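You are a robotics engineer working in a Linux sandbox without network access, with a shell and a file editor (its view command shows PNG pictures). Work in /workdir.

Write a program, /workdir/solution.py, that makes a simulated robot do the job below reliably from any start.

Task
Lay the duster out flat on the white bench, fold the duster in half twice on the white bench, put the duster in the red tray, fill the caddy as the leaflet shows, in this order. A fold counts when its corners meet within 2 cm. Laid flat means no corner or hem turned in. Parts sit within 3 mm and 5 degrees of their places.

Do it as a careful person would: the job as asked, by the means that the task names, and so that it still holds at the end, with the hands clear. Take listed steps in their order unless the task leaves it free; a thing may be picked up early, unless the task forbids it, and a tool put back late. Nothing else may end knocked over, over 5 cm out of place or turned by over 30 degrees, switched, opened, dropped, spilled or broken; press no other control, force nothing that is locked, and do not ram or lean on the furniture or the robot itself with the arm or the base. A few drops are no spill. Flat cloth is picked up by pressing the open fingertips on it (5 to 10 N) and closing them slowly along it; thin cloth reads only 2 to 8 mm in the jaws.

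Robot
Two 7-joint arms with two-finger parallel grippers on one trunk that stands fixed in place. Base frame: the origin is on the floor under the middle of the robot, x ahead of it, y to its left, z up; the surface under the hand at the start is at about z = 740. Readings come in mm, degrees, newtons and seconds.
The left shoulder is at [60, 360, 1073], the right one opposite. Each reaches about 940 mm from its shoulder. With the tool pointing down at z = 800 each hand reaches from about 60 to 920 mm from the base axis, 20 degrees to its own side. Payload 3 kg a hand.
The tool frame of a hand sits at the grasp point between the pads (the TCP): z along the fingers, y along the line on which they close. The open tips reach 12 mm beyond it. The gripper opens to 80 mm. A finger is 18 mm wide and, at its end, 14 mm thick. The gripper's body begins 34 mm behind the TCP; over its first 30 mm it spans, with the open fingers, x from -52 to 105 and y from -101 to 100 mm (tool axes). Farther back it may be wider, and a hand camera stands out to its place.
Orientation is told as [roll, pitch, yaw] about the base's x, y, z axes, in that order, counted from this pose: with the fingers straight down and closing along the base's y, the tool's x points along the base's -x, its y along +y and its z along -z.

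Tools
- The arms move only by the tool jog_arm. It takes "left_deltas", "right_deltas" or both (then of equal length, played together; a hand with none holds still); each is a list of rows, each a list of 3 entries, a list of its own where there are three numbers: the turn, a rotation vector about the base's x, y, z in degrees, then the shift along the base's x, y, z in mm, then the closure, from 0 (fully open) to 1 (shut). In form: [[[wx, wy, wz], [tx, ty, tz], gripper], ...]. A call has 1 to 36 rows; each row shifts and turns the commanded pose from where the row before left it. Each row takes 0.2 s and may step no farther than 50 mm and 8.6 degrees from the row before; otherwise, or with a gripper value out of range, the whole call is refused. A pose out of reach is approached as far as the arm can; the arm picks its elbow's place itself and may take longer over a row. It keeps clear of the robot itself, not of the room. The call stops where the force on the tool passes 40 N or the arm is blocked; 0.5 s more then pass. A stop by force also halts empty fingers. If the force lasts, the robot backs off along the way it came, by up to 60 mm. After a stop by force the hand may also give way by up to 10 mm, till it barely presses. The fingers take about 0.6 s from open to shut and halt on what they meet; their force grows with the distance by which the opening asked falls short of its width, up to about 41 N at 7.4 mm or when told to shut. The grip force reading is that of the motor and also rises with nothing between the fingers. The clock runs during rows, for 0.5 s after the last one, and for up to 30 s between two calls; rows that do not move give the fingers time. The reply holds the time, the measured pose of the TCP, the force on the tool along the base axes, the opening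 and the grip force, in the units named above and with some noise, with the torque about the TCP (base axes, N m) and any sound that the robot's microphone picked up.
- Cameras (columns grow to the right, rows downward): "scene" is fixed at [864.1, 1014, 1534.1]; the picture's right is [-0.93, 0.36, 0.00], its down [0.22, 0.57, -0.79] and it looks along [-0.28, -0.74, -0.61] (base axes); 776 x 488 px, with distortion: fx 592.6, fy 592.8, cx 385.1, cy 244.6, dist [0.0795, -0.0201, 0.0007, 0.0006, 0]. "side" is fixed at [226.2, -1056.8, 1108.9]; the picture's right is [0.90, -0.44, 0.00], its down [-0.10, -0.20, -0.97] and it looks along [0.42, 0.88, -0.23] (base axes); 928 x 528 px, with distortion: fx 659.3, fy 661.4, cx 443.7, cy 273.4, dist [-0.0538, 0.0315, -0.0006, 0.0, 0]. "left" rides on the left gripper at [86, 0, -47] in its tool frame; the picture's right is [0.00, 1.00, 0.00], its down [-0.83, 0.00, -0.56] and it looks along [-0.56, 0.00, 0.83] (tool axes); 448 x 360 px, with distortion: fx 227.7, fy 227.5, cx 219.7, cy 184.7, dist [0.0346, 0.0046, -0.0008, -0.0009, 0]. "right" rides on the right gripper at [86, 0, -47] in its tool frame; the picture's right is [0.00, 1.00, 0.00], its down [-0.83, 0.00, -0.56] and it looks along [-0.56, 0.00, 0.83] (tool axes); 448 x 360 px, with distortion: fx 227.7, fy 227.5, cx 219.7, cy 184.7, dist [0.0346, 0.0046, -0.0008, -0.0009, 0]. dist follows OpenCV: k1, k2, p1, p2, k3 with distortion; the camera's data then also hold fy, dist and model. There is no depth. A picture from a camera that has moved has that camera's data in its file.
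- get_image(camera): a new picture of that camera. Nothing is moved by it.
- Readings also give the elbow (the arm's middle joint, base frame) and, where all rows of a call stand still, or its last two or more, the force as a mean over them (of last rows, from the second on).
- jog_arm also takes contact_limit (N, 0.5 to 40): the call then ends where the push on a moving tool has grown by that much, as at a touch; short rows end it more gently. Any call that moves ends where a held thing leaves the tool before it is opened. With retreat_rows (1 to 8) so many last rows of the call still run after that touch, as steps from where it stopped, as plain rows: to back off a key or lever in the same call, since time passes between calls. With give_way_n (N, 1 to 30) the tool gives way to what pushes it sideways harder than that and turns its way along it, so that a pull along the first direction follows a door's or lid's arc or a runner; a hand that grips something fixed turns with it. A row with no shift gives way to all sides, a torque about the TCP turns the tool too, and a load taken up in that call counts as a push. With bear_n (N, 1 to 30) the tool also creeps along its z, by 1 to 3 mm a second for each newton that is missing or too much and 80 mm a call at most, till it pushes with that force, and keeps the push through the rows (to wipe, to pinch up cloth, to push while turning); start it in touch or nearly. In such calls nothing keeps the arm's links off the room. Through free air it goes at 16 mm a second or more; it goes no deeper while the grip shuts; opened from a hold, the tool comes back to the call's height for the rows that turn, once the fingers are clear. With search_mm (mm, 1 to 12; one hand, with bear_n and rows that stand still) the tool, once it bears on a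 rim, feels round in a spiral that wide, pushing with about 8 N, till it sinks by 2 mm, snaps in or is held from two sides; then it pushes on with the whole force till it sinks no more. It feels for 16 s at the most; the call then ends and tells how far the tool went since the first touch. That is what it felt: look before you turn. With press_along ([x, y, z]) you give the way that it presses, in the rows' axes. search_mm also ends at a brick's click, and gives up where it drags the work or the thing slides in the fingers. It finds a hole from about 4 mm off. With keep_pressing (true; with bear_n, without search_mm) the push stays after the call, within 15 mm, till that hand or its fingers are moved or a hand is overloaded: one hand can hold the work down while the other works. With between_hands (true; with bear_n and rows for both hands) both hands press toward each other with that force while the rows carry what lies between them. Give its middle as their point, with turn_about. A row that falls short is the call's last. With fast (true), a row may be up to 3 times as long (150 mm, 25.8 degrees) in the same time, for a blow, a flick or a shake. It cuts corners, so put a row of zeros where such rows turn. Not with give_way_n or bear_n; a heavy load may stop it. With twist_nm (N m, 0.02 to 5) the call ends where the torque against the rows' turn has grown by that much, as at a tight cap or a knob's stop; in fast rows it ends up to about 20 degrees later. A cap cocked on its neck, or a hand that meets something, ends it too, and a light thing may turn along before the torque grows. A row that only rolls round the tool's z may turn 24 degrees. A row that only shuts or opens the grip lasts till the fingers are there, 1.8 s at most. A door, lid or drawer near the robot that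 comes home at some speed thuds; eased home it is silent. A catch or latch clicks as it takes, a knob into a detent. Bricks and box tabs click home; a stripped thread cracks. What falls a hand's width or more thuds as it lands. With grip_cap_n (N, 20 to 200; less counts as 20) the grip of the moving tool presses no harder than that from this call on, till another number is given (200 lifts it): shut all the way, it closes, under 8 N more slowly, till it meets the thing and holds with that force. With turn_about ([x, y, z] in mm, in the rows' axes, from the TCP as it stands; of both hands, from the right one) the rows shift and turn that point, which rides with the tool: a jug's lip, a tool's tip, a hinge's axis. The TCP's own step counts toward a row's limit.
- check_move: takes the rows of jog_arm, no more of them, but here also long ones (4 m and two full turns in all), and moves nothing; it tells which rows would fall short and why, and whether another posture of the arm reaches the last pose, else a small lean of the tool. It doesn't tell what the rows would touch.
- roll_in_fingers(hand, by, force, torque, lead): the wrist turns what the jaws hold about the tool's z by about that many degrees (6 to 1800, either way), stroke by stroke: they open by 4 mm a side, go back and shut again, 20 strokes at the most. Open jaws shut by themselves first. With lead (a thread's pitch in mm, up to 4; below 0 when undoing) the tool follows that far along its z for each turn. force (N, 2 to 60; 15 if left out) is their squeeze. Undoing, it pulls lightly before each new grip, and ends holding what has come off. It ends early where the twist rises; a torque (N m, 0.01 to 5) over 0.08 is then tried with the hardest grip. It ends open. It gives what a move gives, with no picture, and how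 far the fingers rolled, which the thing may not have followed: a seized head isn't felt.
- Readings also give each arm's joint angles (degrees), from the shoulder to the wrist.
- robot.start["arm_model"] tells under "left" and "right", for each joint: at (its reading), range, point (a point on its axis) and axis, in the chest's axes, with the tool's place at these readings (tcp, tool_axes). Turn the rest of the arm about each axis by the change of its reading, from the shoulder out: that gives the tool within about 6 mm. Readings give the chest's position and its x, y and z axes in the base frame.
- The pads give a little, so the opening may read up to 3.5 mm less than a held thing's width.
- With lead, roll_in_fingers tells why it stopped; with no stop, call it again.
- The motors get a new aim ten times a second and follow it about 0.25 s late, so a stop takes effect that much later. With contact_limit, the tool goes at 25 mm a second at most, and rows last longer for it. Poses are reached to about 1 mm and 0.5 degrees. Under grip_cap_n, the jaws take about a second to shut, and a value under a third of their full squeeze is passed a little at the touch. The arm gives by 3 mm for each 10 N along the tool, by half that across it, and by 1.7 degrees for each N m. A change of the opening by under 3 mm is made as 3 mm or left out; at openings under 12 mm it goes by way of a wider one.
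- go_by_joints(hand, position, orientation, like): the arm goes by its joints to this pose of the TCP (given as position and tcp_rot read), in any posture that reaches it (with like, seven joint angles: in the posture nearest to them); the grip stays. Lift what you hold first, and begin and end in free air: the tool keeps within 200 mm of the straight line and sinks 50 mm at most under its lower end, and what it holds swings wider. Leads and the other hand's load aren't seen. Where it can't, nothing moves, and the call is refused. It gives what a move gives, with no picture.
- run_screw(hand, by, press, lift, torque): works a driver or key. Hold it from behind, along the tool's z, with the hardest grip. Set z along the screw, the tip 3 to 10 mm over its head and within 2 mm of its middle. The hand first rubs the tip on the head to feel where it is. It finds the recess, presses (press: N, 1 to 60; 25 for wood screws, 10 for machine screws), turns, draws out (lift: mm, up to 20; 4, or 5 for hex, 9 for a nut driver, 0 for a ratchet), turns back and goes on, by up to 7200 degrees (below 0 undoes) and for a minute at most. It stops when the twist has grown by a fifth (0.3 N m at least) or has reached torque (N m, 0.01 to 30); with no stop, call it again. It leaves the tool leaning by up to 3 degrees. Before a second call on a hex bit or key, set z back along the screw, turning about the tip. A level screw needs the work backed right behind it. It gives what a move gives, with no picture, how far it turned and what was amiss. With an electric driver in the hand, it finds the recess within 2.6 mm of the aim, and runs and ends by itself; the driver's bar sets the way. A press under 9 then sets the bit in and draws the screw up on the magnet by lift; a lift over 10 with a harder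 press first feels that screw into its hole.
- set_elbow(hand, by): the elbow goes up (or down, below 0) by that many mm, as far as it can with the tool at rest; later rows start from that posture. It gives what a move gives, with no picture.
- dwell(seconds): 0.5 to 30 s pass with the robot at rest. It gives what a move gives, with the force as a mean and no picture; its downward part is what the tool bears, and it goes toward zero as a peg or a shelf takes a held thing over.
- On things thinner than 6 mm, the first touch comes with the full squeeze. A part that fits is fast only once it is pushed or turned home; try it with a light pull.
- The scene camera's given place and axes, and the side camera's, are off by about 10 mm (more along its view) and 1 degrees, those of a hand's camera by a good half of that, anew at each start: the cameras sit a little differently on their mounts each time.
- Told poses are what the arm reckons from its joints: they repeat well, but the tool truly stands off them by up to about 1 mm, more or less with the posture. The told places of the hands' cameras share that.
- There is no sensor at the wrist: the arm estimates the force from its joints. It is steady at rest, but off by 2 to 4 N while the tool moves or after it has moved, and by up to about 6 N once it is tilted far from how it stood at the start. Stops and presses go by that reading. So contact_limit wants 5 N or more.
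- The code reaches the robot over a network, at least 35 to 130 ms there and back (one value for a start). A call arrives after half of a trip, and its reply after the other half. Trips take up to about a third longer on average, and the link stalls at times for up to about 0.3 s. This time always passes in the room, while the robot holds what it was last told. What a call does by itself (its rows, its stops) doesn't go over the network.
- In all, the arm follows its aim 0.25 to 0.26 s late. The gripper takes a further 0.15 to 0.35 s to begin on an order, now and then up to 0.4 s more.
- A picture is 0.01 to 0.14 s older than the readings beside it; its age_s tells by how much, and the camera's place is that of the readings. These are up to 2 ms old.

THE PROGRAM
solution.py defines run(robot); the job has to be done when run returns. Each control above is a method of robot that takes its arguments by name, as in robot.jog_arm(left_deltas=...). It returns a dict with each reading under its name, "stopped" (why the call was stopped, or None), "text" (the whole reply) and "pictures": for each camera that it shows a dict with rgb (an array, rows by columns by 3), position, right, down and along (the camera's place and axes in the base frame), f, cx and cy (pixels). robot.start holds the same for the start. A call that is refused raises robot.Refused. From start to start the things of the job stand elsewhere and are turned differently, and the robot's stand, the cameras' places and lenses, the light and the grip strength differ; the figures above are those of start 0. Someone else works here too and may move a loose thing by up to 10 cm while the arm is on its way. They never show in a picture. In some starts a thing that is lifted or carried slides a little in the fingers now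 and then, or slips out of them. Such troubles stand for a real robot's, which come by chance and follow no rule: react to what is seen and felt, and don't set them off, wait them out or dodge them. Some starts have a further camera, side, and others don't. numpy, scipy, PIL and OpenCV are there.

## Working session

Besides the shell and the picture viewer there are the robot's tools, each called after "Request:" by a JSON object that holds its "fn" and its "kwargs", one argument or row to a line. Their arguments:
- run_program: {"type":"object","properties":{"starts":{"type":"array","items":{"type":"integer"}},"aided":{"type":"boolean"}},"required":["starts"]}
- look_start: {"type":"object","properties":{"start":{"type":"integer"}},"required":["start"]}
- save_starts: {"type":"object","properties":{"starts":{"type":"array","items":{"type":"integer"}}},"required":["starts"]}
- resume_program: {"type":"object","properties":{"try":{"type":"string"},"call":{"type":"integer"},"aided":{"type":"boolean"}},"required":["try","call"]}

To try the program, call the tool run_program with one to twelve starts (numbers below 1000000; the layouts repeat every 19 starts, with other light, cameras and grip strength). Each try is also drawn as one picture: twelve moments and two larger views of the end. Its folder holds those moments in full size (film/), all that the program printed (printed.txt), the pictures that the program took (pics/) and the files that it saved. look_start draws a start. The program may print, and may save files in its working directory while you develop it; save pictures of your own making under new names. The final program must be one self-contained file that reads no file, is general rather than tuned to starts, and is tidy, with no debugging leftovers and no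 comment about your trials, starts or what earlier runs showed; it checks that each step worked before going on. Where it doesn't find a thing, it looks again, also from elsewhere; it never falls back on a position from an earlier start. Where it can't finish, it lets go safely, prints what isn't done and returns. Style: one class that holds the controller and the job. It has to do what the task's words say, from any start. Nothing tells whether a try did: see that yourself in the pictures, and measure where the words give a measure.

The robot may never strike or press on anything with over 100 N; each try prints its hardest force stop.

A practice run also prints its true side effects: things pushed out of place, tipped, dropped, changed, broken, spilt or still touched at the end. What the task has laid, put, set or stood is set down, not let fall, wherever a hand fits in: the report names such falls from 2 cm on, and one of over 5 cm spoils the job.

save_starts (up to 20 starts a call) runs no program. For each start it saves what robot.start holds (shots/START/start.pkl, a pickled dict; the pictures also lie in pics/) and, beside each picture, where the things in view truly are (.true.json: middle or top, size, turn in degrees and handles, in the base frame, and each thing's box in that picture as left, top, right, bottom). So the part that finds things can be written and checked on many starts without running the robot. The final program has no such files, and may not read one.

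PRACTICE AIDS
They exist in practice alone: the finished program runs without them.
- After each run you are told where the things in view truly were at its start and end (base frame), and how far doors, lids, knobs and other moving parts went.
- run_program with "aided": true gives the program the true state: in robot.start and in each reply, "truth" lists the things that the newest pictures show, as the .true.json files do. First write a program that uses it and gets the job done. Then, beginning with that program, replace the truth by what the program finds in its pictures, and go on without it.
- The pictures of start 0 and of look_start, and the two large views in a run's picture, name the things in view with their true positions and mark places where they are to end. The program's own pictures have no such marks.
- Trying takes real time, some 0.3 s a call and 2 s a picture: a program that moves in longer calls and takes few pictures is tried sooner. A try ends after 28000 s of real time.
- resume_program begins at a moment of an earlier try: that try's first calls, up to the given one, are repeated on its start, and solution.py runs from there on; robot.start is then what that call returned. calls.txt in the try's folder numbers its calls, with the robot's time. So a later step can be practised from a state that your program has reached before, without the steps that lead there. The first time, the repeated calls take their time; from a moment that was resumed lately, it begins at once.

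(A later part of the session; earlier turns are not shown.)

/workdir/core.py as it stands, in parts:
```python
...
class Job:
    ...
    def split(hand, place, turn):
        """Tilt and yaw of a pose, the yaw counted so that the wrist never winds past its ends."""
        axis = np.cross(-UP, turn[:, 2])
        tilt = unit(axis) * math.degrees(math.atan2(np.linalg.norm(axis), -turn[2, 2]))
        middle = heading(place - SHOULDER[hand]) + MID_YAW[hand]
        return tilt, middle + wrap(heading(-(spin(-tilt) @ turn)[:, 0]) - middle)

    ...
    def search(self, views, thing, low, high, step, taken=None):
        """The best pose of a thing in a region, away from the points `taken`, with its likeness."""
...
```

```bash
cd /workdir; for s in 95 97 98 100; do echo "=== $s"; grep -vE "press|joints|TRUE|smooth|view |sheet" runs/048_start$s/log.txt | cut -c1-190 | grep -E "DO |FOLDING|VERDICT|NOFOLD|square_up|slew|draw_in|END|set_down|STOP|draw_out|pinched \{" | awk '{print}' | head -90; done
```

```text
=== 95
[ 38  55.2| 129] draw_out [543. -81.   0.]
[ 44  66.1| 178] pinched {'right': 2.5} ()
[ 52  84.2| 241] draw_out [ 434. -280.    0.]
[ 57  93.6| 272] pinched {'right': 3.4} ()
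[ 65 129.8| 400] DO ends 97 [([516.0, -298.0], 15, 9), ([601.0, -533.0], 40, 0)] lean 20
[ 71 142.9| 446] pinched {'left': 10.1, 'right': 3.8} []
[ 73 147.9| 469] STOP stopped in row 6 (right hand): the force on the tool changed by as much as was asked; the  [ 461. -326. 1109.] [-0.2, -0.2, 0.9]
[ 82 168.0| 520] DO hem 32 [([343.0, -80.0], 13, 4), ([644.0, -79.0], 13, 4)] lean 10
[ 88 182.1| 547] pinched {'left': 2.1, 'right': 2.1} []
[112 233.0| 655] square_up -14 0.3
[122 249.3| 695] FOLDING 0 inset 4 push 8 opening 50 lean 10 low side 0.0
[128 261.3| 730] pinched {'left': 2.5, 'right': 2.1} ()
[145 288.3| 827] STOP stopped in row 3 (right hand): the force on the tool passed its limit at 40 N (the reading [ 379. -348.  755.] [-0.4, 0.8, 2.2]
[157 312.0| 907] VERDICT 1 0.0 True true 12 fumbles 0
[157 312.0| 907] slew [ 428. -217.    0.] [ 520. -127.    0.] -87
[168 332.6| 952] FOLDING 1 inset 11 push 12 opening 50 lean 6 hinge side 0.0
[174 345.5| 984] pinched {'left': 2.7, 'right': 4.4} ()
[180 353.8|1009] VERDICT 1 0.0 False true 7 fumbles 1
[182 353.8|1011] FOLDING 1 inset 14 push 12 opening 50 lean 6 hinge side 0.0
[189 367.8|1061] pinched {'left': 3.8, 'right': 4.6} ()
[213 408.0|1192] VERDICT 2 0.0 False true 9 fumbles 0
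[213 408.0|1192] slew [ 412. -144.    0.] [ 447. -160.    0.] -11
[243 457.4|1279] draw_in [ 528. -242.    0.] ((260, 855), (120, 855), (35, 798), (0, 774))
[249 468.2|1316] pinched {'right': 3.6} ()
[255 480.1|1384] VERDICT 2 4.0 False true 7 fumbles 0
[291 546.9|1502] STOP stopped in row 8 (left hand): the force on the tool changed by as much as was asked; the c [545. 233. 791.] [3.2, 2.4, 0.1]
[305 571.2|1535] STOP stopped in row 8 (left hand): the force on the tool changed by as much as was asked; the c [596. 235. 843.] [3.0, 0.9, -0.3]
[319 594.4|1571] STOP stopped in row 8 (left hand): the force on the tool changed by as much as was asked; the c [646. 238. 835.] [4.8, 1.2, 0.7]
[333 618.5|1612] STOP stopped in row 9 (left hand): the force on the tool changed by as much as was asked; the c [699. 241. 842.] [3.5, 0.4, 1.5]
[347 642.9|1657] STOP stopped in row 9 (left hand): the force on the tool changed by as much as was asked; the c [618. 305. 792.] [2.8, 0.7, 0.8]
[361 664.8|1694] STOP stopped in row 9 (left hand): the force on the tool changed by as much as was asked; the c [689. 310. 798.] [3.2, 0.0, 2.1]
[375 688.6|1733] STOP stopped in row 9 (left hand): the force on the tool changed by as much as was asked; the c [551. 299. 815.] [2.6, 1.2, 0.4]
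[392 716.6|1779] END ok
=== 97
[ 38  52.9| 131] draw_out [ 642. -177.    0.]
[ 43  62.6| 175] pinched {'right': 4.8} ()
[ 53  82.5| 279] draw_out [ 509. -490.    0.]
[ 59  93.7| 314] pinched {'right': 3.6} ()
[ 69 112.7| 381] draw_out [ 501. -421.    0.]
[ 74 122.3| 419] pinched {'right': 3.6} ()
[ 84 141.0| 501] DO ends 81 [([475.0, -392.0], 15, 9), ([660.0, -634.0], 40, 0)] lean 10
[ 93 157.1| 541] pinched {'left': 1.8, 'right': 3.2} []
[ 95 163.6| 571] STOP stopped in row 13 (right hand): the force on the tool changed by as much as was asked; the [ 460. -442. 1110.] [-0.2, 4.3, 0.7]
[104 182.0| 616] DO ends 395 [([619.0, -110.0], 40, 0), ([621.0, -492.0], 40, 0)] lean 10
[111 201.4| 666] STOP stopped in row 2 (left hand): the held thing left the tool; the commanded pose is now the  [ 621. -452.  772.] [-1.0, 0.5, 0.7]
[111 201.4| 666] pinched {'left': 0.0, 'right': 4.0} []
[118 211.2| 697] DO ends 388 [([628.0, -109.0], 40, 0), ([609.0, -480.0], 40, 0)] lean 10
[125 230.6| 795] pinched {'left': 2.2, 'right': 7.2} []
[127 235.9| 840] STOP stopped in row 11 (right hand): the force on the tool changed by as much as was asked; the [ 461. -453. 1110.] [0.9, 2.7, 1.4]
[134 248.9| 895] DO edge 336 [([417.0, -297.0], 20, 6), ([609.0, -548.0], 20, 6)] lean 10
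[141 263.2| 944] pinched {'left': 1.4, 'right': 2.4} ['left', 'right']
[160 296.8|1027] FOLDING 0 inset 4 push 8 opening 50 lean 10 low side 0.0
[166 308.9|1054] pinched {'left': 1.8, 'right': 1.8} ()
[193 355.1|1193] VERDICT 1 0.0 True true 10 fumbles 0
[193 355.1|1193] slew [ 434. -285.    0.] [ 520. -182.    0.] -92
[197 365.6|1213] STOP stopped in row 3 (right hand): the force on the tool passed its limit at 40 N (the reading [ 434. -285.  755.] [2.0, 1.2, 3.3]
[198 367.6|1221] STOP stopped in row 3 (right hand): the force on the tool passed its limit at 40 N (the reading [ 434. -285.  755.] [1.3, 0.2, 2.3]
[199 368.7|1225] STOP stopped in row 3 (right hand): the force on the tool passed its limit at 40 N (the reading [ 435. -284.  755.] [2.0, -0.1, 1.8]
[200 369.7|1230] STOP stopped in row 3 (right hand): the force on the tool passed its limit at 40 N (the reading [ 434. -284.  756.] [0.5, 0.3, 3.1]
[206 378.9|1260] FOLDING 1 inset 11 push 12 opening 50 lean 6 hinge side 0.0
[214 394.5|1301] pinched {'left': 2.4, 'right': 10.4} ()
[220 402.8|1326] VERDICT 1 0.0 True true 27 fumbles 1
[221 402.8|1327] DO edge 337 [([338.0, -148.0], 20, 9), ([657.0, -71.0], 20, 9)] lean 10
[226 416.0|1359] pinched {'left': 2.6, 'right': 1.8} ['left', 'right']
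[244 454.4|1489] FOLDING 0 inset 4 push 8 opening 50 lean 4 low side 0.5
[250 466.3|1514] pinched {'left': 2.0, 'right': 2.0} ()
[266 490.5|1573] STOP stopped in row 7 (right hand): the force on the tool passed its limit at 40 N (the reading [ 395. -391.  755.] [1.1, -0.3, 7.1]
[277 512.0|1615] VERDICT 1 0.0 False true 23 fumbles 0
[278 512.0|1616] DO edge 351 [([353.0, -103.0], 20, 6), ([354.0, -429.0], 20, 6)] lean 10
[282 521.0|1632] STOP stopped in row 5 (right hand): the force on the tool passed its limit at 40 N (the reading [ 374. -408.  757.] [1.7, 1.1, 2.0]
[284 527.5|1655] pinched {'left': 2.6, 'right': 0.0} ['left', 'right']
[291 536.3|1674] DO edge 307 [([349.0, -98.0], 20, 9), ([353.0, -426.0], 20, 9)] lean 10
[295 545.6|1697] STOP stopped in row 7 (right hand): the force on the tool passed its limit at 40 N (the reading [ 382. -404.  756.] [0.3, 0.3, 6.6]
[296 546.6|1702] pinched {'left': 2.6, 'right': 2.4} ['left', 'right']
[314 582.6|1794] NOFOLD 0 [[384.0, -73.0], [355.0, -410.0], [680.0, -430.0], [707.0, -103.0]]
[315 582.6|1795] DO hem 81 [([385.0, -73.0], 13, 4), ([356.0, -408.0], 13, 4)] lean 10
[320 593.4|1816] STOP stopped in row 7 (right hand): the force on the tool passed its limit at 40 N (the reading [ 381. -398.  755.] [1.1, 1.3, 3.5]
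[321 594.4|1818] pinched {'left': 1.6, 'right': 2.0} []
[335 621.9|1878] STOP stopped in row 3 (right hand): the force on the tool passed its limit at 40 N (the reading [ 378. -144.  754.] [0.1, -0.4, 6.9]
[347 642.5|1914] square_up 9 0.5
[352 651.3|1927] STOP stopped in row 3 (right hand): the force on the tool passed its limit at 40 N (the reading [ 373. -424.  755.] [-0.5, 2.5, 10.8]
[359 661.8|1945] square_up -10 0.5
[369 676.8|1968] FOLDING 0 inset 4 push 8 opening 50 lean 4 hinge side 0.0
[375 689.4|1987] pinched {'left': 2.2, 'right': 1.8} ()
[402 735.9|2086] VERDICT 1 0.0 True true 19 fumbles 0
[402 735.9|2086] slew [ 426. -283.    0.] [ 520. -182.    0.] -92
[412 755.2|2127] FOLDING 1 inset 11 push 12 opening 50 lean 6 hinge side 0.0
[420 769.7|2164] pinched {'left': 2.4, 'right': 1.8} ()
[426 777.8|2183] VERDICT 1 0.0 False true 31 fumbles 1
[427 777.8|2184] DO ends 372 [([672.0, -100.0], 40, 0), ([362.0, -276.0], 40, 0)] lean 10
[434 798.2|2240] pinched {'left': 2.6, 'right': 3.0} []
[436 803.3|2260] STOP stopped in row 6 (left hand): the force on the tool changed by as much as was asked; the c [ 460. -422. 1110.] [-0.4, 2.3, 2.2]
[443 817.6|2298] DO hem 0 [([629.0, -78.0], 13, 4), ([378.0, -232.0], 13, 4)] lean 10
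[447 826.4|2311] STOP stopped in row 3 (right hand): the force on the tool passed its limit at 40 N (the reading [ 390. -228.  755.] [1.6, 1.7, 3.9]
[452 833.1|2335] pinched {'left': 2.0, 'right': 2.4} []
[488 894.3|2475] DO hem 86 [([366.0, -101.0], 13, 4), ([356.0, -434.0], 13, 4)] lean 10
[493 905.9|2494] STOP stopped in row 6 (right hand): the force on the tool passed its limit at 40 N (the reading [ 378. -421.  755.] [0.3, -0.8, 7.3]
[494 906.8|2498] pinched {'left': 1.8, 'right': 1.8} []
[512 941.9|2575] FOLDING 0 inset 4 push 8 opening 50 lean 4 hinge side 0.0
[518 953.8|2595] pinched {'left': 2.6, 'right': 1.8} ()
[547 1001.5|2728] VERDICT 1 0.0 True true 10 fumbles 0
[547 1001.5|2728] slew [ 425. -247.    0.] [ 520. -182.    0.] -89
[558 1023.0|2774] FOLDING 1 inset 11 push 12 opening 50 lean 6 hinge side 0.0
[566 1038.0|2811] pinched {'left': 12.0, 'right': 7.2} ()
[569 1043.6|2847] set_down right
[583 1069.7|2920] draw_out [ 491. -463.    0.]
[589 1082.4|2950] pinched {'right': 2.0} ()
[599 1100.5|3009] draw_out [ 492. -333.    0.]
[606 1111.7|3039] pinched {'right': 5.2} ()
[616 1130.9|3099] DO ends 102 [([457.0, -375.0], 15, 9), ([638.0, -620.0], 40, 0)] lean 10
[621 1142.4|3127] pinched {'left': 2.8, 'right': 4.2} []
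[623 1147.7|3149] STOP stopped in row 8 (left hand): the force on the tool changed by as much as was asked; the c [ 460. -417. 1109.] [-1.0, 2.1, 1.1]
[630 1160.6|3192] draw_out [ 557. -175.    0.]
[636 1171.9|3214] pinched {'right': 2.6} ()
[644 1188.5|3258] draw_out [ 579. -247.    0.]
[649 1198.1|3277] pinched {'right': 2.0} ()
[657 1217.2|3325] DO ends 125 [([465.0, -376.0], 15, 9), ([622.0, -594.0], 40, 0)] lean 10
[663 1230.7|3358] pinched {'left': 3.6, 'right': 3.8} []
[665 1235.2|3377] STOP stopped in row 5 (right hand): the force on the tool changed by as much as was asked; the  [ 460. -388. 1109.] [-0.6, 0.8, 1.2]
[674 1253.5|3424] draw_out [ 457. -117.    0.]
[679 1263.8|3439] pinched {'right': 2.8} ()
[687 1280.3|3480] draw_out [ 491. -272.    0.]
[692 1289.8|3500] pinched {'right': 2.2} ()
[700 1312.5|3556] DO ends 102 [([446.0, -328.0], 15, 9), ([617.0, -598.0], 40, 0)] lean 10
=== 98
[ 32  43.8| 110] STOP stopped in row 7 (left hand): the force on the tool changed by as much as was asked; the c [429.  61. 788.] [0.0, 1.0, 0.2]
[ 50  72.4| 165] draw_out [732. -94.   0.]
[ 56  82.8| 197] pinched {'right': 2.5} ()
[ 66 102.5| 262] draw_out [ 554. -301.    0.]
[ 71 111.9| 285] pinched {'right': 0.0} ()
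[ 78 118.6| 306] draw_out [ 552. -287.    0.]
[ 83 128.0| 328] pinched {'right': 1.8} ()
[ 91 145.9| 394] DO ends 122 [([461.0, -393.0], 15, 9), ([654.0, -593.0], 40, 0)] lean 10
[ 97 159.4| 436] pinched {'left': 2.5, 'right': 4.0} []
[ 99 163.7| 458] STOP stopped in row 3 (right hand): the force on the tool changed by as much as was asked; the  [ 485. -373. 1109.] [1.2, 4.7, 0.4]
[108 183.0| 508] DO hem 52 [([355.0, -87.0], 13, 4), ([683.0, -93.0], 13, 4)] lean 10
[114 197.0| 537] pinched {'left': 2.5, 'right': 2.2} []
[135 237.2| 616] FOLDING 0 inset 4 push 8 opening 50 lean 4 over side 0.0
[142 250.2| 642] pinched {'left': 2.5, 'right': 1.8} ()
[170 302.3| 832] VERDICT 1 0.0 False true 15 fumbles 0
[171 302.3| 833] DO hem 23 [([375.0, -93.0], 13, 34), ([374.0, -421.0], 13, 34)] lean 10
[177 314.9| 875] pinched {'left': 2.9, 'right': 3.6} []
[185 330.6| 922] DO edge 186 [([622.0, -113.0], 20, 6), ([456.0, -223.0], 20, 6)] lean 20
[191 343.2| 947] pinched {'left': 2.5, 'right': 2.5} ['left', 'right']
[193 348.1| 965] STOP stopped in row 3 (right hand): the force on the tool changed by as much as was asked; the  [ 484. -344. 1110.] [-0.2, 3.5, 1.8]
[202 366.4|1016] DO hem 61 [([383.0, -349.0], 13, 4), ([716.0, -363.0], 13, 4)] lean 10
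[209 381.5|1052] pinched {'left': 1.8, 'right': 2.2} []
[217 398.7|1113] FOLDING 0 inset 4 push 8 opening 50 lean 10 over side 0.5
[223 410.7|1141] pinched {'left': 2.2, 'right': 1.8} ()
[252 469.3|1298] VERDICT 1 0.0 True true 20 fumbles 0
[253 469.3|1299] DO hem 40 [([347.0, -128.0], 13, 34), ([369.0, -453.0], 13, 34)] lean 10
[259 482.4|1335] pinched {'left': 3.2, 'right': 3.6} []
[267 497.8|1411] DO hem 39 [([594.0, -85.0], 13, 10), ([580.0, -430.0], 13, 10)] lean 10
[273 509.7|1445] pinched {'left': 13.0, 'right': 13.0} ['left', 'right']
[280 517.5|1462] draw_out [ 600. -413.    0.]
[286 528.6|1487] pinched {'right': 2.9} ()
[296 550.3|1547] draw_out [ 589. -341.    0.]
[301 560.1|1571] pinched {'right': 3.2} ()
[311 586.4|1650] DO ends 105 [([480.0, -352.0], 15, 9), ([657.0, -597.0], 40, 0)] lean 10
[317 599.2|1684] pinched {'left': 2.9, 'right': 3.2} []
[319 604.8|1709] STOP stopped in row 11 (right hand): the force on the tool changed by as much as was asked; the [ 484. -424. 1110.] [1.6, 4.5, 0.1]
[326 618.0|1757] DO edge 200 [([602.0, -64.0], 20, 6), ([474.0, -243.0], 20, 6)] lean 20
[331 628.0|1782] pinched {'left': 1.8, 'right': 2.2} ['left', 'right']
[333 634.0|1802] STOP stopped in row 11 (right hand): the force on the tool changed by as much as was asked; the [ 486. -393. 1109.] [0.4, 2.5, -0.2]
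[340 649.3|1836] DO hem 56 [([386.0, -369.0], 13, 4), ([715.0, -417.0], 13, 4)] lean 10
[347 664.4|1862] pinched {'left': 1.8, 'right': 2.5} []
[368 704.0|1937] FOLDING 0 inset 4 push 8 opening 50 lean 10 hinge side 0.5
[374 715.6|1954] pinched {'left': 2.2, 'right': 2.5} ()
[391 744.7|2015] STOP stopped in row 2 (right hand): the force on the tool passed its limit at 40 N (the reading [ 403. -152.  755.] [-0.8, 0.4, 3.9]
[393 747.0|2022] STOP stopped in row 3 (right hand): the force on the tool passed its limit at 40 N (the reading [ 403. -152.  756.] [2.6, 3.5, 2.2]
[405 769.4|2068] VERDICT 1 0.0 True true 9 fumbles 0
[405 769.4|2068] slew [ 460. -283.    0.] [ 544. -175.    0.] -94
[415 788.5|2110] FOLDING 1 inset 11 push 12 opening 50 lean 6 hinge side 0.5
[423 802.4|2143] pinched {'left': 4.7, 'right': 13.3} ()
[447 838.6|2236] VERDICT 2 0.0 True true 7 fumbles 0
[447 838.6|2236] slew [ 454. -173.    0.] [ 471. -259.    0.] -4
[474 883.0|2312] draw_in [ 554. -339.    0.] ((260, 855), (120, 855), (35, 798), (0, 774))
[480 893.8|2341] pinched {'right': 5.0} ()
[486 904.9|2385] VERDICT 2 4.0 True true 10 fumbles 0
[521 966.5|2484] STOP stopped in row 7 (left hand): the force on the tool changed by as much as was asked; the c [587. 243. 816.] [-0.2, -0.2, -1.1]
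[522 975.8|2501] STOP stopped in row 3 (left hand): it sank and bears again, or is held from two sides; the comm [588. 241. 792.] [0.0, 0.6, -0.5]
[523 976.8|2503] STOP stopped in row 2 (left hand): the force on the tool changed by as much as was asked; the c [588. 241. 792.] [-0.1, 0.7, -0.6]
[537 996.6|2532] STOP stopped in row 9 (left hand): the force on the tool changed by as much as was asked; the c [640. 248. 843.] [-0.8, -0.2, 0.6]
[551 1018.9|2569] STOP stopped in row 9 (left hand): the force on the tool changed by as much as was asked; the c [688. 256. 835.] [0.6, 0.5, -0.1]
[590 1085.1|2672] STOP stopped in row 8 (left hand): the force on the tool changed by as much as was asked; the c [742. 262. 843.] [-0.5, 1.5, -0.6]
[600 1097.5|2688] STOP stopped in row 4 (left hand): the held thing left the tool; the commanded pose is now the  [445. 400. 876.] [0.3, -0.2, -0.9]
[690 1282.9|2980] STOP stopped in row 4 (left hand): the force on the tool changed by as much as was asked; the c [598. 243. 864.] [-1.4, 1.0, 0.5]
[691 1284.0|2982] STOP stopped in row 3 (left hand): the force on the tool changed by as much as was asked; the c [598. 243. 864.] [-0.3, 0.9, 0.0]
[694 1306.0|3030] STOP stopped in row 5 (left hand): the force on the tool changed by as much as was asked; the c [476. 507. 794.] [-1.2, 0.7, 1.0]
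[903 1747.5|3611] STOP stopped in row 4 (left hand): the held thing left the tool; the commanded pose is now the  [584.  77. 885.] [-1.1, -0.1, 0.0]
[999 1950.7|3901] END TimeUp()
=== 100
[ 32  48.3| 121] STOP stopped in row 7 (left hand): the force on the tool changed by as much as was asked; the c [689. 447. 786.] [1.1, 0.3, 0.2]
[ 59  93.3| 206] draw_out [ 597. -135.    0.]
[ 64 105.8| 247] pinched {'right': 3.1} ()
[ 74 126.5| 321] draw_out [ 675. -389.    0.]
[ 79 137.9| 352] pinched {'right': 2.6} ()
[ 89 159.1| 424] DO ends 108 [([538.0, -357.0], 15, 9), ([721.0, -602.0], 40, 0)] lean 10
[ 97 173.7| 469] STOP stopped in row 6 (right hand): the held thing left the tool; the commanded pose is now the [ 714. -558.  759.] [-0.6, 0.6, 0.3]
[ 99 180.3| 496] pinched {'left': 0.0, 'right': 4.2} []
[106 190.2| 520] DO ends 107 [([540.0, -352.0], 15, 9), ([720.0, -610.0], 40, 0)] lean 20
[116 211.6| 575] pinched {'left': 0.0, 'right': 3.5} []
[123 221.1| 600] DO ends 109 [([542.0, -350.0], 15, 9), ([711.0, -619.0], 40, 0)] lean 20
[133 242.7| 648] pinched {'left': 0.0, 'right': 4.4} []
[140 252.3| 670] DO ends 111 [([544.0, -346.0], 15, 9), ([686.0, -632.0], 40, 0)] lean 20
[150 270.5| 734] pinched {'left': 2.0, 'right': 12.8} []
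[152 276.4| 803] STOP stopped in row 10 (right hand): the force on the tool changed by as much as was asked; the [ 534. -345. 1109.] [1.4, 4.3, 0.7]
[159 290.7| 886] DO hem 4 [([618.0, 29.0], 13, 10), ([503.0, -244.0], 13, 10)] lean 10
[165 302.6| 929] pinched {'left': 2.9, 'right': 0.0} ['left', 'right']
[172 310.7| 954] DO edge 312 [([628.0, 32.0], 20, 9), ([509.0, -220.0], 20, 9)] lean 20
[178 322.8| 975] pinched {'left': 2.2, 'right': 2.4} ['left', 'right']
[180 326.8| 991] STOP stopped in row 4 (right hand): the force on the tool changed by as much as was asked; the  [ 532. -301. 1110.] [0.7, 2.5, 0.3]
[187 340.7|1035] DO hem 63 [([458.0, -37.0], 13, 4), ([428.0, -365.0], 13, 4)] lean 20
[192 352.4|1063] pinched {'left': 0.0, 'right': 0.0} []
[199 360.2|1084] DO hem 57 [([460.0, -41.0], 13, 7), ([429.0, -367.0], 13, 7)] lean 20
[205 372.3|1118] pinched {'left': 0.0, 'right': 2.0} []
[212 380.3|1141] DO hem 50 [([460.0, -50.0], 13, 10), ([434.0, -372.0], 13, 10)] lean 20
[218 392.9|1170] pinched {'left': 0.0, 'right': 2.6} []
[225 402.5|1195] DO hem 43 [([745.0, -51.0], 13, 13), ([729.0, -382.0], 13, 13)] lean 20
[231 414.8|1226] pinched {'left': 3.5, 'right': 3.5} []
[239 431.9|1293] DO hem 61 [([485.0, -1.0], 13, 4), ([465.0, -330.0], 13, 4)] lean 20
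[244 443.0|1321] pinched {'left': 0.0, 'right': 2.4} []
[251 451.2|1344] DO hem 46 [([482.0, -13.0], 13, 7), ([479.0, -330.0], 13, 7)] lean 20
[256 462.8|1369] pinched {'left': 0.0, 'right': 2.4} []
[263 471.9|1391] DO hem 34 [([480.0, -15.0], 13, 10), ([498.0, -332.0], 13, 10)] lean 20
[270 486.6|1435] pinched {'left': 2.6, 'right': 3.7} []
[280 509.7|1514] DO hem 67 [([433.0, -33.0], 13, 4), ([473.0, -364.0], 13, 4)] lean 20
[286 522.2|1538] pinched {'left': 2.0, 'right': 2.2} []
[296 544.7|1593] DO hem 63 [([428.0, -10.0], 13, 4), ([428.0, -347.0], 13, 4)] lean 20
[303 557.8|1619] STOP stopped in row 2 (left hand): the held thing left the tool; the commanded pose is now the  [ 457. -333.  772.] [0.8, -0.1, 0.5]
[303 557.8|1619] pinched {'left': 0.0, 'right': 0.0} []
[310 567.5|1636] DO hem 62 [([429.0, -26.0], 13, 7), ([428.0, -348.0], 13, 7)] lean 20
[315 579.3|1662] pinched {'left': 2.6, 'right': 2.4} []
[323 596.0|1721] DO hem 76 [([435.0, 5.0], 13, 4), ([433.0, -330.0], 13, 4)] lean 20
[330 609.6|1751] pinched {'left': 2.0, 'right': 1.8} []
[338 626.2|1802] DO hem 70 [([418.0, -15.0], 13, 4), ([432.0, -351.0], 13, 4)] lean 20
[344 639.0|1829] pinched {'left': 0.0, 'right': 2.4} []
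[353 652.4|1852] DO hem 56 [([416.0, -29.0], 13, 7), ([441.0, -353.0], 13, 7)] lean 20
[359 664.9|1876] pinched {'left': 2.6, 'right': 3.1} []
[367 681.8|1918] DO hem 69 [([434.0, 1.0], 13, 4), ([441.0, -335.0], 13, 4)] lean 20
[373 694.3|1941] pinched {'left': 2.0, 'right': 2.2} []
[396 739.3|2022] square_up -17 0.3
[408 760.0|2051] NOFOLD 0 [[415.0, -18.0], [430.0, -354.0], [763.0, -336.0], [748.0, -3.0]]
[409 760.0|2052] DO hem 90 [([415.0, -17.0], 13, 4), ([432.0, -353.0], 13, 4)] lean 20
[414 771.5|2074] pinched {'left': 0.0, 'right': 2.6} []
[446 835.9|2188] square_up -11 0.5
[456 850.5|2211] FOLDING 0 inset 7 push 8 opening 50 lean 0 low side 0.0
[463 864.1|2241] pinched {'left': 2.4, 'right': 2.0} ()
[492 915.6|2371] VERDICT 1 0.0 False true 5 fumbles 0
[492 915.6|2371] slew [ 497. -193.    0.] [593. -90.   0.] -92
[501 936.5|2416] NOFOLD 1 [[747.0, -0.0], [420.0, -13.0], [428.0, -179.0], [762.0, -165.0]]
[502 936.5|2417] DO ends 385 [([420.0, -19.0], 40, 0), ([760.0, -161.0], 40, 0)] lean 20
[507 958.1|2474] pinched {'left': 2.4, 'right': 0.0} []
[514 969.0|2502] DO ends 386 [([422.0, -5.0], 40, 0), ([741.0, -192.0], 40, 0)] lean 20
[520 993.6|2565] pinched {'left': 2.6, 'right': 2.2} []
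[522 999.5|2588] STOP stopped in row 6 (right hand): the force on the tool changed by as much as was asked; the  [ 535. -340. 1110.] [1.0, 4.3, 0.7]
[529 1015.1|2636] draw_out [ 599. -266.    0.]
[535 1028.1|2667] pinched {'right': 2.6} ()
[545 1047.2|2726] draw_out [ 610. -252.    0.]
[551 1058.1|2749] pinched {'right': 2.9} ()
[561 1079.0|2811] DO ends 158 [([494.0, -366.0], 15, 9), ([716.0, -602.0], 40, 0)] lean 20
[567 1092.1|2845] pinched {'left': 3.3, 'right': 2.6} []
[569 1097.6|2866] STOP stopped in row 4 (right hand): the force on the tool changed by as much as was asked; the  [ 533. -319. 1110.] [0.7, 3.2, 1.5]
[576 1111.8|2913] DO hem 41 [([522.0, 38.0], 45, 4), ([445.0, -288.0], 45, 4)] lean 10
[582 1123.9|2941] pinched {'left': 2.2, 'right': 2.0} []
[590 1140.4|2993] DO hem 59 [([430.0, -29.0], 13, 4), ([439.0, -346.0], 13, 4)] lean 20
[596 1152.7|3017] pinched {'left': 1.8, 'right': 1.8} []
[604 1168.9|3062] DO hem 71 [([439.0, -2.0], 13, 4), ([763.0, -32.0], 13, 4)] lean 20
[611 1184.2|3093] pinched {'left': 2.0, 'right': 2.6} []
[638 1234.2|3194] DO hem 84 [([428.0, 2.0], 13, 4), ([431.0, -336.0], 13, 4)] lean 20
[643 1247.0|3216] STOP stopped in row 9 (right hand): the force on the tool passed its limit at 40 N (the reading [ 460. -322.  756.] [2.4, 2.0, 0.9]
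[644 1248.0|3218] pinched {'left': 2.0, 'right': 2.0} []
[664 1286.0|3291] FOLDING 0 inset 4 push 8 opening 36 lean 0 over side 0.5
[671 1299.6|3313] pinched {'left': 2.4, 'right': 2.0} ()
[699 1353.2|3417] VERDICT 1 0.0 False true 51 fumbles 0
[700 1353.2|3418] DO ends 381 [([545.0, 5.0], 40, 0), ([411.0, -334.0], 40, 0)] lean 20
[707 1373.2|3457] pinched {'left': 3.5, 'right': 3.7} []
[709 1377.8|3473] STOP stopped in row 6 (right hand): the force on the tool changed by as much as was asked; the  [ 532. -333. 1110.] [0.4, 5.2, 0.8]
[716 1391.8|3517] draw_out [611. -69.   0.]
[722 1403.3|3539] pinched {'right': 2.9} ()
[732 1422.4|3581] DO ends 79 [([539.0, -329.0], 15, 9), ([730.0, -601.0], 40, 0)] lean 20
[739 1437.0|3607] pinched {'left': 2.6, 'right': 3.7} []
```

```bash
cd /workdir; cat > g1.py <<'E'
import re,sys,glob,ast
import numpy as np
def lines(d):
    for l in open(d+'/log.txt'):
        m=re.match(r'\[\s*(\d+)\s+([\d.]+)\|\s*(\d+)\] (.*)',l)
        if m: yield int(m[1]),float(m[2]),m[4]
def pair(c,n):
    c=np.array(c,float); d=np.linalg.norm(c[:,None,:2]-c[:,:2],axis=2)
    if n==2: return d.max()
    return (d+999*np.eye(4)).min(1).max()
def pairs(c):
    c=np.array(c,float); k=np.argsort(-c[:,1]); out=[]
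    for p,q in (c[k[:2]],c[k[2:]]):
        if p[2]<q[2]: p,q=q,p
        out.append((p-q).astype(int).tolist())
    return out
if __name__=='__main__':
  want=int(sys.argv[2])
  for d in sorted(glob.glob('runs/%s_*'%sys.argv[1])):
    L=list(lines(d)); st=d.split('start')[1]
    for i,(n,t,s) in enumerate(L):
        if s.startswith('FOLDING %d'%want):
            sh=[x for _,_,x in L[:i] if x.startswith('sheet')][-1]
            shear=re.search(r'shear (-?\d+)',sh)[1]
            tr0=[x for _,_,x in L[:i] if x.startswith('TRUE')][-1]; c0=ast.literal_eval(tr0[5:tr0.index(' top')])
            out='%4s %4d %s sh %3s'%(st,n,s[10:].replace('opening','op').replace('inset','in').replace('push','p'),shear)
            if want: out+=' e0 %.0f'%pair(c0,1)
            k=0
            for _,_,x in L[i+1:]:
                if x.startswith('pinched'): out+=' w'+str(list(ast.literal_eval(x[8:x.index('}')+1]).values()))
                if x.startswith('STOP') and k==0 and 'left the' in x: out+=' LOST'
                if x.startswith('TRUE'):
                    c=ast.literal_eval(x[5:x.index(' top')]); k+=1
                    out+=' | '+(str(pairs(c)).replace(' ','') if want==0 else 'e %.0f'%pair(c,2))
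                if x.startswith('VERDICT'): out+=' '+x[8:].replace('fumbles','f'); break
                if x.startswith(('DO','draw_out','FOLDING','set_down')): out+=' '+x[:8]; break
            print(out)
E
python3 g1.py 048 0
```

```text
 100  456 in 7 p 8 op 50 lean 0 low side 0.0 sh   5 w[2.4, 2.0] | [[-2,0,2],[-11,-1,8]] | [[4,3,0],[-1,2,14]] 1 0.0 False true 5 f 0
 100  664 in 4 p 8 op 36 lean 0 over side 0.5 sh   7 w[2.4, 2.0] | [[-27,6,2],[50,4,8]] | [[-1,6,0],[44,26,16]] 1 0.0 False true 51 f 0
 102  220 in 4 p 8 op 50 lean 4 low side 0.0 sh   0 w[1.9, 2.5] | [[-1,0,1],[3,11,8]] | [[-2,1,1],[-2,7,7]] 1 0.0 True true 7 f 0
 102  335 in 4 p 8 op 50 lean 4 over side 0.0 sh   4 w[2.5, 2.0] | [[42,-8,5],[60,-8,5]] | [[53,-5,5],[64,-4,3]] 1 0.0 False true 64 f 0
 102  600 in 7 p 8 op 50 lean 4 hinge side 0.5 sh  -1 w[2.6, 2.7] | [[40,-28,13],[22,1,15]] | [[47,-26,7],[1,17,19]] 1 0.0 False true 54 f 0
 102  785 in 4 p 8 op 50 lean 4 hinge side 0.0 sh  -2 w[2.2, 2.5] | [[-8,6,1],[-22,24,13]] | [[-12,5,2],[-30,19,10]] 1 0.0 False true 36 f 0
 102  846 in 4 p 8 op 50 lean 4 hinge side 0.0 sh  -1
 103  217 in 4 p 8 op 50 lean 4 hinge side 0.0 sh   2 w[1.8, 2.4] | [[-3,-19,10],[-2,-2,13]] | [[-4,-15,10],[-8,-4,5]] 1 0.0 True true 16 f 0
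 103  326 in 4 p 8 op 50 lean 10 low side 0.5 sh -12 w[2.5, 2.4] | [[14,7,18],[-17,7,10]] | [[6,9,10],[-20,9,3]] 1 0.0 False true 22 f 0
 103  417 in 4 p 8 op 50 lean 10 hinge side 0.0 sh  -7 w[2.4, 2.4] | [[1,2,17],[-9,0,15]] | [[-4,2,12],[-13,2,11]] 1 0.0 True true 13 f 0
 103  641 in 4 p 8 op 50 lean 10 low side 0.0 sh   4 w[2.1, 2.7] | [[12,15,1],[15,4,23]] | [[16,11,0],[2,0,19]] 1 0.0 False true 19 f 0
 103  806 in 4 p 8 op 50 lean 10 hinge side 0.0 sh  -5 w[2.4, 2.5] | [[7,-13,16],[-8,0,13]] | [[-3,-12,14],[-12,4,4]] 1 0.0 False true 13 f 0
 105  339 in 4 p 8 op 50 lean 10 over side 0.5 sh   2 w[2.0, 2.7] | [[-13,-29,10],[-2,-2,12]] | [[-24,-23,8],[-6,-6,8]] 1 0.0 False true 33 f 0
 105  683 in 4 p 8 op 50 lean 10 over side 0.0 sh   3 w[2.7, 2.1] | [[-11,-15,1],[-3,-1,4]] | [[13,11,4],[-5,-4,1]] 1 0.0 False true 17 f 0
 106  267 in 4 p 8 op 50 lean 10 low side 0.0 sh  -2 w[1.9, 1.9] | [[3,18,0],[7,-4,1]] | [[6,9,0],[-7,3,0]] 1 0.0 True true 11 f 0
 106  530 in 4 p 8 op 50 lean 10 over side 0.0 sh  -5 w[2.2, 2.5] | [[-16,-5,8],[7,8,18]] | [[-16,-4,7],[-5,2,17]] 1 0.0 True true 16 f 0
 106  638 in 4 p 8 op 50 lean 10 hinge side 0.5 sh   3 w[2.2, 1.9] | [[-4,2,0],[-8,4,1]] | [[2,-3,2],[3,-4,1]] 1 0.0 True true 5 f 0
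 110  151 in 4 p 8 op 50 lean 10 low side 0.0 sh   0 w[2.1, 1.9] | [[10,6,1],[-1,10,2]] | [[10,5,1],[-1,7,1]] 1 0.0 True true 11 f 0
 110  400 in 4 p 8 op 50 lean 10 hinge side 0.5 sh   0 w[1.9, 1.9] | [[14,16,5],[4,2,7]] | [[14,9,4],[-1,-2,3]] 1 0.0 True true 17 f 0
 112  269 in 7 p 8 op 50 lean 10 over side 0.0 sh   0 w[1.8, 1.8] | [[13,-11,3],[-7,-18,10]] | [[12,-8,1],[-7,-19,6]] 1 0.0 False true 20 f 0
 112  414 in 4 p 8 op 50 lean 4 over side 0.0 sh  -1 w[1.8, 0.0] | [[312,1,0],[-325,-7,5]] | [[320,7,0],[-321,-7,5]] DO hem 8
 112  482 in 4 p 8 op 36 lean 4 over side 0.0 sh  -5 w[1.8, 1.8] | [[12,-1,1],[12,22,23]] | [[12,3,5],[-6,6,15]] 1 0.0 True true 12 f 0
 112  787 in 4 p 8 op 36 lean 4 hinge side 0.0 sh   5 w[1.8, 1.8] | [[4,0,9],[-11,23,12]] | [[2,5,7],[-19,14,10]] 1 0.0 False true 24 f 0
 113  651 in 4 p 8 op 50 lean 10 hinge side 0.5 sh  -2 w[2.4, 2.2] | [[-6,1,9],[9,13,15]] | [[-11,-3,1],[-3,4,14]] 1 0.0 False true 11 f 0
  95  122 in 4 p 8 op 50 lean 10 low side 0.0 sh  -4 w[2.5, 2.1] | [[-8,-5,7],[4,4,2]] | [[-10,-6,4],[-5,2,0]] 1 0.0 True true 12 f 0
  97  160 in 4 p 8 op 50 lean 10 low side 0.0 sh  -1 w[1.8, 1.8] | [[9,-4,3],[-5,11,4]] | [[8,3,5],[-6,8,2]] 1 0.0 True true 10 f 0
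  97  244 in 4 p 8 op 50 lean 4 low side 0.5 sh  -3 w[2.0, 2.0] | [[-3,-27,12],[-3,-1,12]] | [[-15,-18,10],[-5,-5,2]] 1 0.0 False true 23 f 0
  97  369 in 4 p 8 op 50 lean 4 hinge side 0.0 sh   4 w[2.2, 1.8] | [[-11,2,6],[14,-15,2]] | [[-15,-3,2],[17,-9,2]] 1 0.0 True true 19 f 0
  97  512 in 4 p 8 op 50 lean 4 hinge side 0.0 sh  -6 w[2.6, 1.8] | [[3,9,0],[-6,3,0]] | [[4,7,0],[9,-5,2]] 1 0.0 True true 10 f 0
  98  135 in 4 p 8 op 50 lean 4 over side 0.0 sh  -3 w[2.5, 1.8] | [[-13,2,7],[-11,16,6]] | [[-13,1,2],[-11,10,1]] 1 0.0 False true 15 f 0
  98  217 in 4 p 8 op 50 lean 10 over side 0.5 sh  -1 w[2.2, 1.8] | [[-9,-4,11],[15,-7,4]] | [[18,8,1],[19,-5,3]] 1 0.0 True true 20 f 0
  98  368 in 4 p 8 op 50 lean 10 hinge side 0.5 sh   0 w[2.2, 2.5] | [[3,-8,16],[-1,-5,6]] | [[-4,-8,13],[-1,-5,4]] 1 0.0 True true 9 f 0
```

```bash
cd /workdir; python3 g1.py 048 1; grep -h NOFOLD runs/048*/log.txt | cut -c1-120 | awk '!s[$0]++' | head -30; grep -c NOFOLD runs/048*/log.txt
```

```text
 102  269 in 11 p 12 op 50 lean 6 hinge side 0.0 sh  -5 e0 7 w[2.5, 5.7] | e 330 1 0.0 False true 27 f 1
 103  467 in 11 p 12 op 50 lean 6 hinge side 0.0 sh  -9 e0 13 w[2.5, 4.6] | e 332 1 0.0 False true 21 f 1
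 103  481 in 14 p 12 op 50 lean 6 hinge side 0.0 sh  11 e0 21 w[3.5, 3.9] | e 67 | e 75 2 0.0 False true 75 f 0
 103  686 in 11 p 12 op 50 lean 6 hinge side 0.0 sh  -1 e0 19 w[2.0, 10.8] | e 334 1 0.0 False true 13 f 1
 103  701 in 14 p 12 op 50 lean 6 hinge side 0.0 sh   5 e0 13 w[2.9, 11.8] | e 318 1 0.0 False true 5 f 2
 103  716 in 17 p 12 op 50 lean 6 hinge side 0.0 sh  -6 e0 5 w[2.8, 3.1] | e 287 DO ends 
 103  849 in 11 p 12 op 50 lean 6 hinge side 0.0 sh  -5 e0 11 w[3.2, 4.9]
 105  727 in 11 p 12 op 50 lean 6 hinge side 0.0 sh  -1 e0 13 w[3.6, 3.6] | e 9 | e 8 2 0.0 True true 8 f 0
 106  309 in 11 p 12 op 50 lean 6 hinge side 0.0 sh  -9 e0 8 w[8.7, 4.7] | e 30 | e 27 2 0.0 False true 27 f 0
 106  571 in 11 p 12 op 50 lean 6 hinge side 0.0 sh  -4 e0 17 w[2.2, 2.8] | e 326 1 0.0 False true 40 f 1
 106  685 in 11 p 12 op 50 lean 6 hinge side 0.5 sh  -7 e0 4 w[1.9, 2.2] | e 331 1 0.0 False true 7 f 1
 106  699 in 14 p 12 op 50 lean 6 hinge side 0.5 sh   5 e0 7 w[3.1, 2.5] | e 328 1 0.0 False true 3 f 2
 106  715 in 17 p 12 op 50 lean 6 hinge side 0.5 sh   6 e0 3 w[2.5, 2.8] | e 322 1 0.0 False true 18 f 3
 106  730 in 20 p 12 op 50 lean 6 hinge side 0.5 sh   7 e0 18 w[2.8, 1.9] | e 309 1 0.0 False true 17 f 4
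 110  198 in 11 p 12 op 50 lean 6 hinge side 0.0 sh  -8 e0 11 w[2.5, 3.4] | e 331 1 0.0 False true 23 f 1
 110  447 in 11 p 12 op 50 lean 6 hinge side 0.5 sh   1 e0 16 w[3.4, 12.9] | e 16 | e 12 2 0.0 False true 12 f 0
 112  530 in 11 p 12 op 50 lean 6 hinge side 0.0 sh   3 e0 13 w[2.4, 2.4] | e 329 1 0.0 False true 11 f 1
 112  546 in 14 p 12 op 50 lean 6 hinge side 0.0 sh  -1 e0 11 w[2.4, 2.4] | e 332 1 0.0 True true 6 f 2
 112  563 in 17 p 12 op 50 lean 6 hinge side 0.0 sh   0 e0 6 w[2.4, 2.4] | e 334 1 0.0 True true 5 f 3
 112  579 in 20 p 12 op 50 lean 6 hinge side 0.0 sh   8 e0 5 w[2.8, 2.1] | e 340 1 0.0 False true 18 f 4
 113  692 in 11 p 12 op 50 lean 6 hinge side 0.5 sh  -3 e0 10 w[2.6, 3.1] | e 326 1 0.0 True true 11 f 1
 113  706 in 14 p 12 op 50 lean 6 hinge side 0.5 sh   7 e0 11 w[2.6, 3.3] | e 325 1 0.0 False true 13 f 2
 113  720 in 17 p 12 op 50 lean 6 hinge side 0.5 sh   8 e0 13 w[2.6, 3.3] | e 313 1 0.0 False true 13 f 3
 113  734 in 20 p 12 op 50 lean 6 hinge side 0.5 sh   2 e0 13 w[3.3, 3.3] | e 32 | e 27 2 0.0 True true 27 f 0
  95  168 in 11 p 12 op 50 lean 6 hinge side 0.0 sh  -3 e0 3 w[2.7, 4.4] | e 330 1 0.0 False true 7 f 1
  95  182 in 14 p 12 op 50 lean 6 hinge side 0.0 sh  13 e0 7 w[3.8, 4.6] | e 17 | e 9 2 0.0 False true 9 f 0
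  97  206 in 11 p 12 op 50 lean 6 hinge side 0.0 sh  -2 e0 13 w[2.4, 10.4] | e 335 1 0.0 True true 27 f 1
  97  412 in 11 p 12 op 50 lean 6 hinge side 0.0 sh  -5 e0 18 w[2.4, 1.8] | e 329 1 0.0 False true 31 f 1
  97  558 in 11 p 12 op 50 lean 6 hinge side 0.0 sh  -5 e0 11 w[12.0, 7.2] set_down
  98  415 in 11 p 12 op 50 lean 6 hinge side 0.5 sh  -7 e0 6 w[4.7, 13.3] | e 15 | e 7 2 0.0 True true 7 f 0
[408 760.0|2051] NOFOLD 0 [[415.0, -18.0], [430.0, -354.0], [763.0, -336.0], [748.0, -3.0]]
[501 936.5|2416] NOFOLD 1 [[747.0, -0.0], [420.0, -13.0], [428.0, -179.0], [762.0, -165.0]]
[309 576.3|1602] NOFOLD 0 [[410.0, -321.0], [739.0, -346.0], [775.0, -26.0], [452.0, 13.0]]
[274 490.2|1453] NOFOLD 0 [[407.0, -313.0], [739.0, -335.0], [765.0, -7.0], [435.0, 22.0]]
[503 997.6|2753] NOFOLD 0 [[384.0, -392.0], [718.0, -401.0], [721.0, -74.0], [393.0, -59.0]]
[130 224.8| 664] NOFOLD 0 [[330.0, -133.0], [337.0, -468.0], [671.0, -459.0], [663.0, -131.0]]
[314 582.6|1794] NOFOLD 0 [[384.0, -73.0], [355.0, -410.0], [680.0, -430.0], [707.0, -103.0]]
runs/048_start100/log.txt:2
runs/048_start102/log.txt:0
runs/048_start103/log.txt:1
runs/048_start104/log.txt:0
runs/048_start105/log.txt:1
runs/048_start106/log.txt:1
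runs/048_start110/log.txt:0
runs/048_start112/log.txt:1
runs/048_start113/log.txt:0
runs/048_start95/log.txt:0
runs/048_start97/log.txt:1
runs/048_start98/log.txt:0
```

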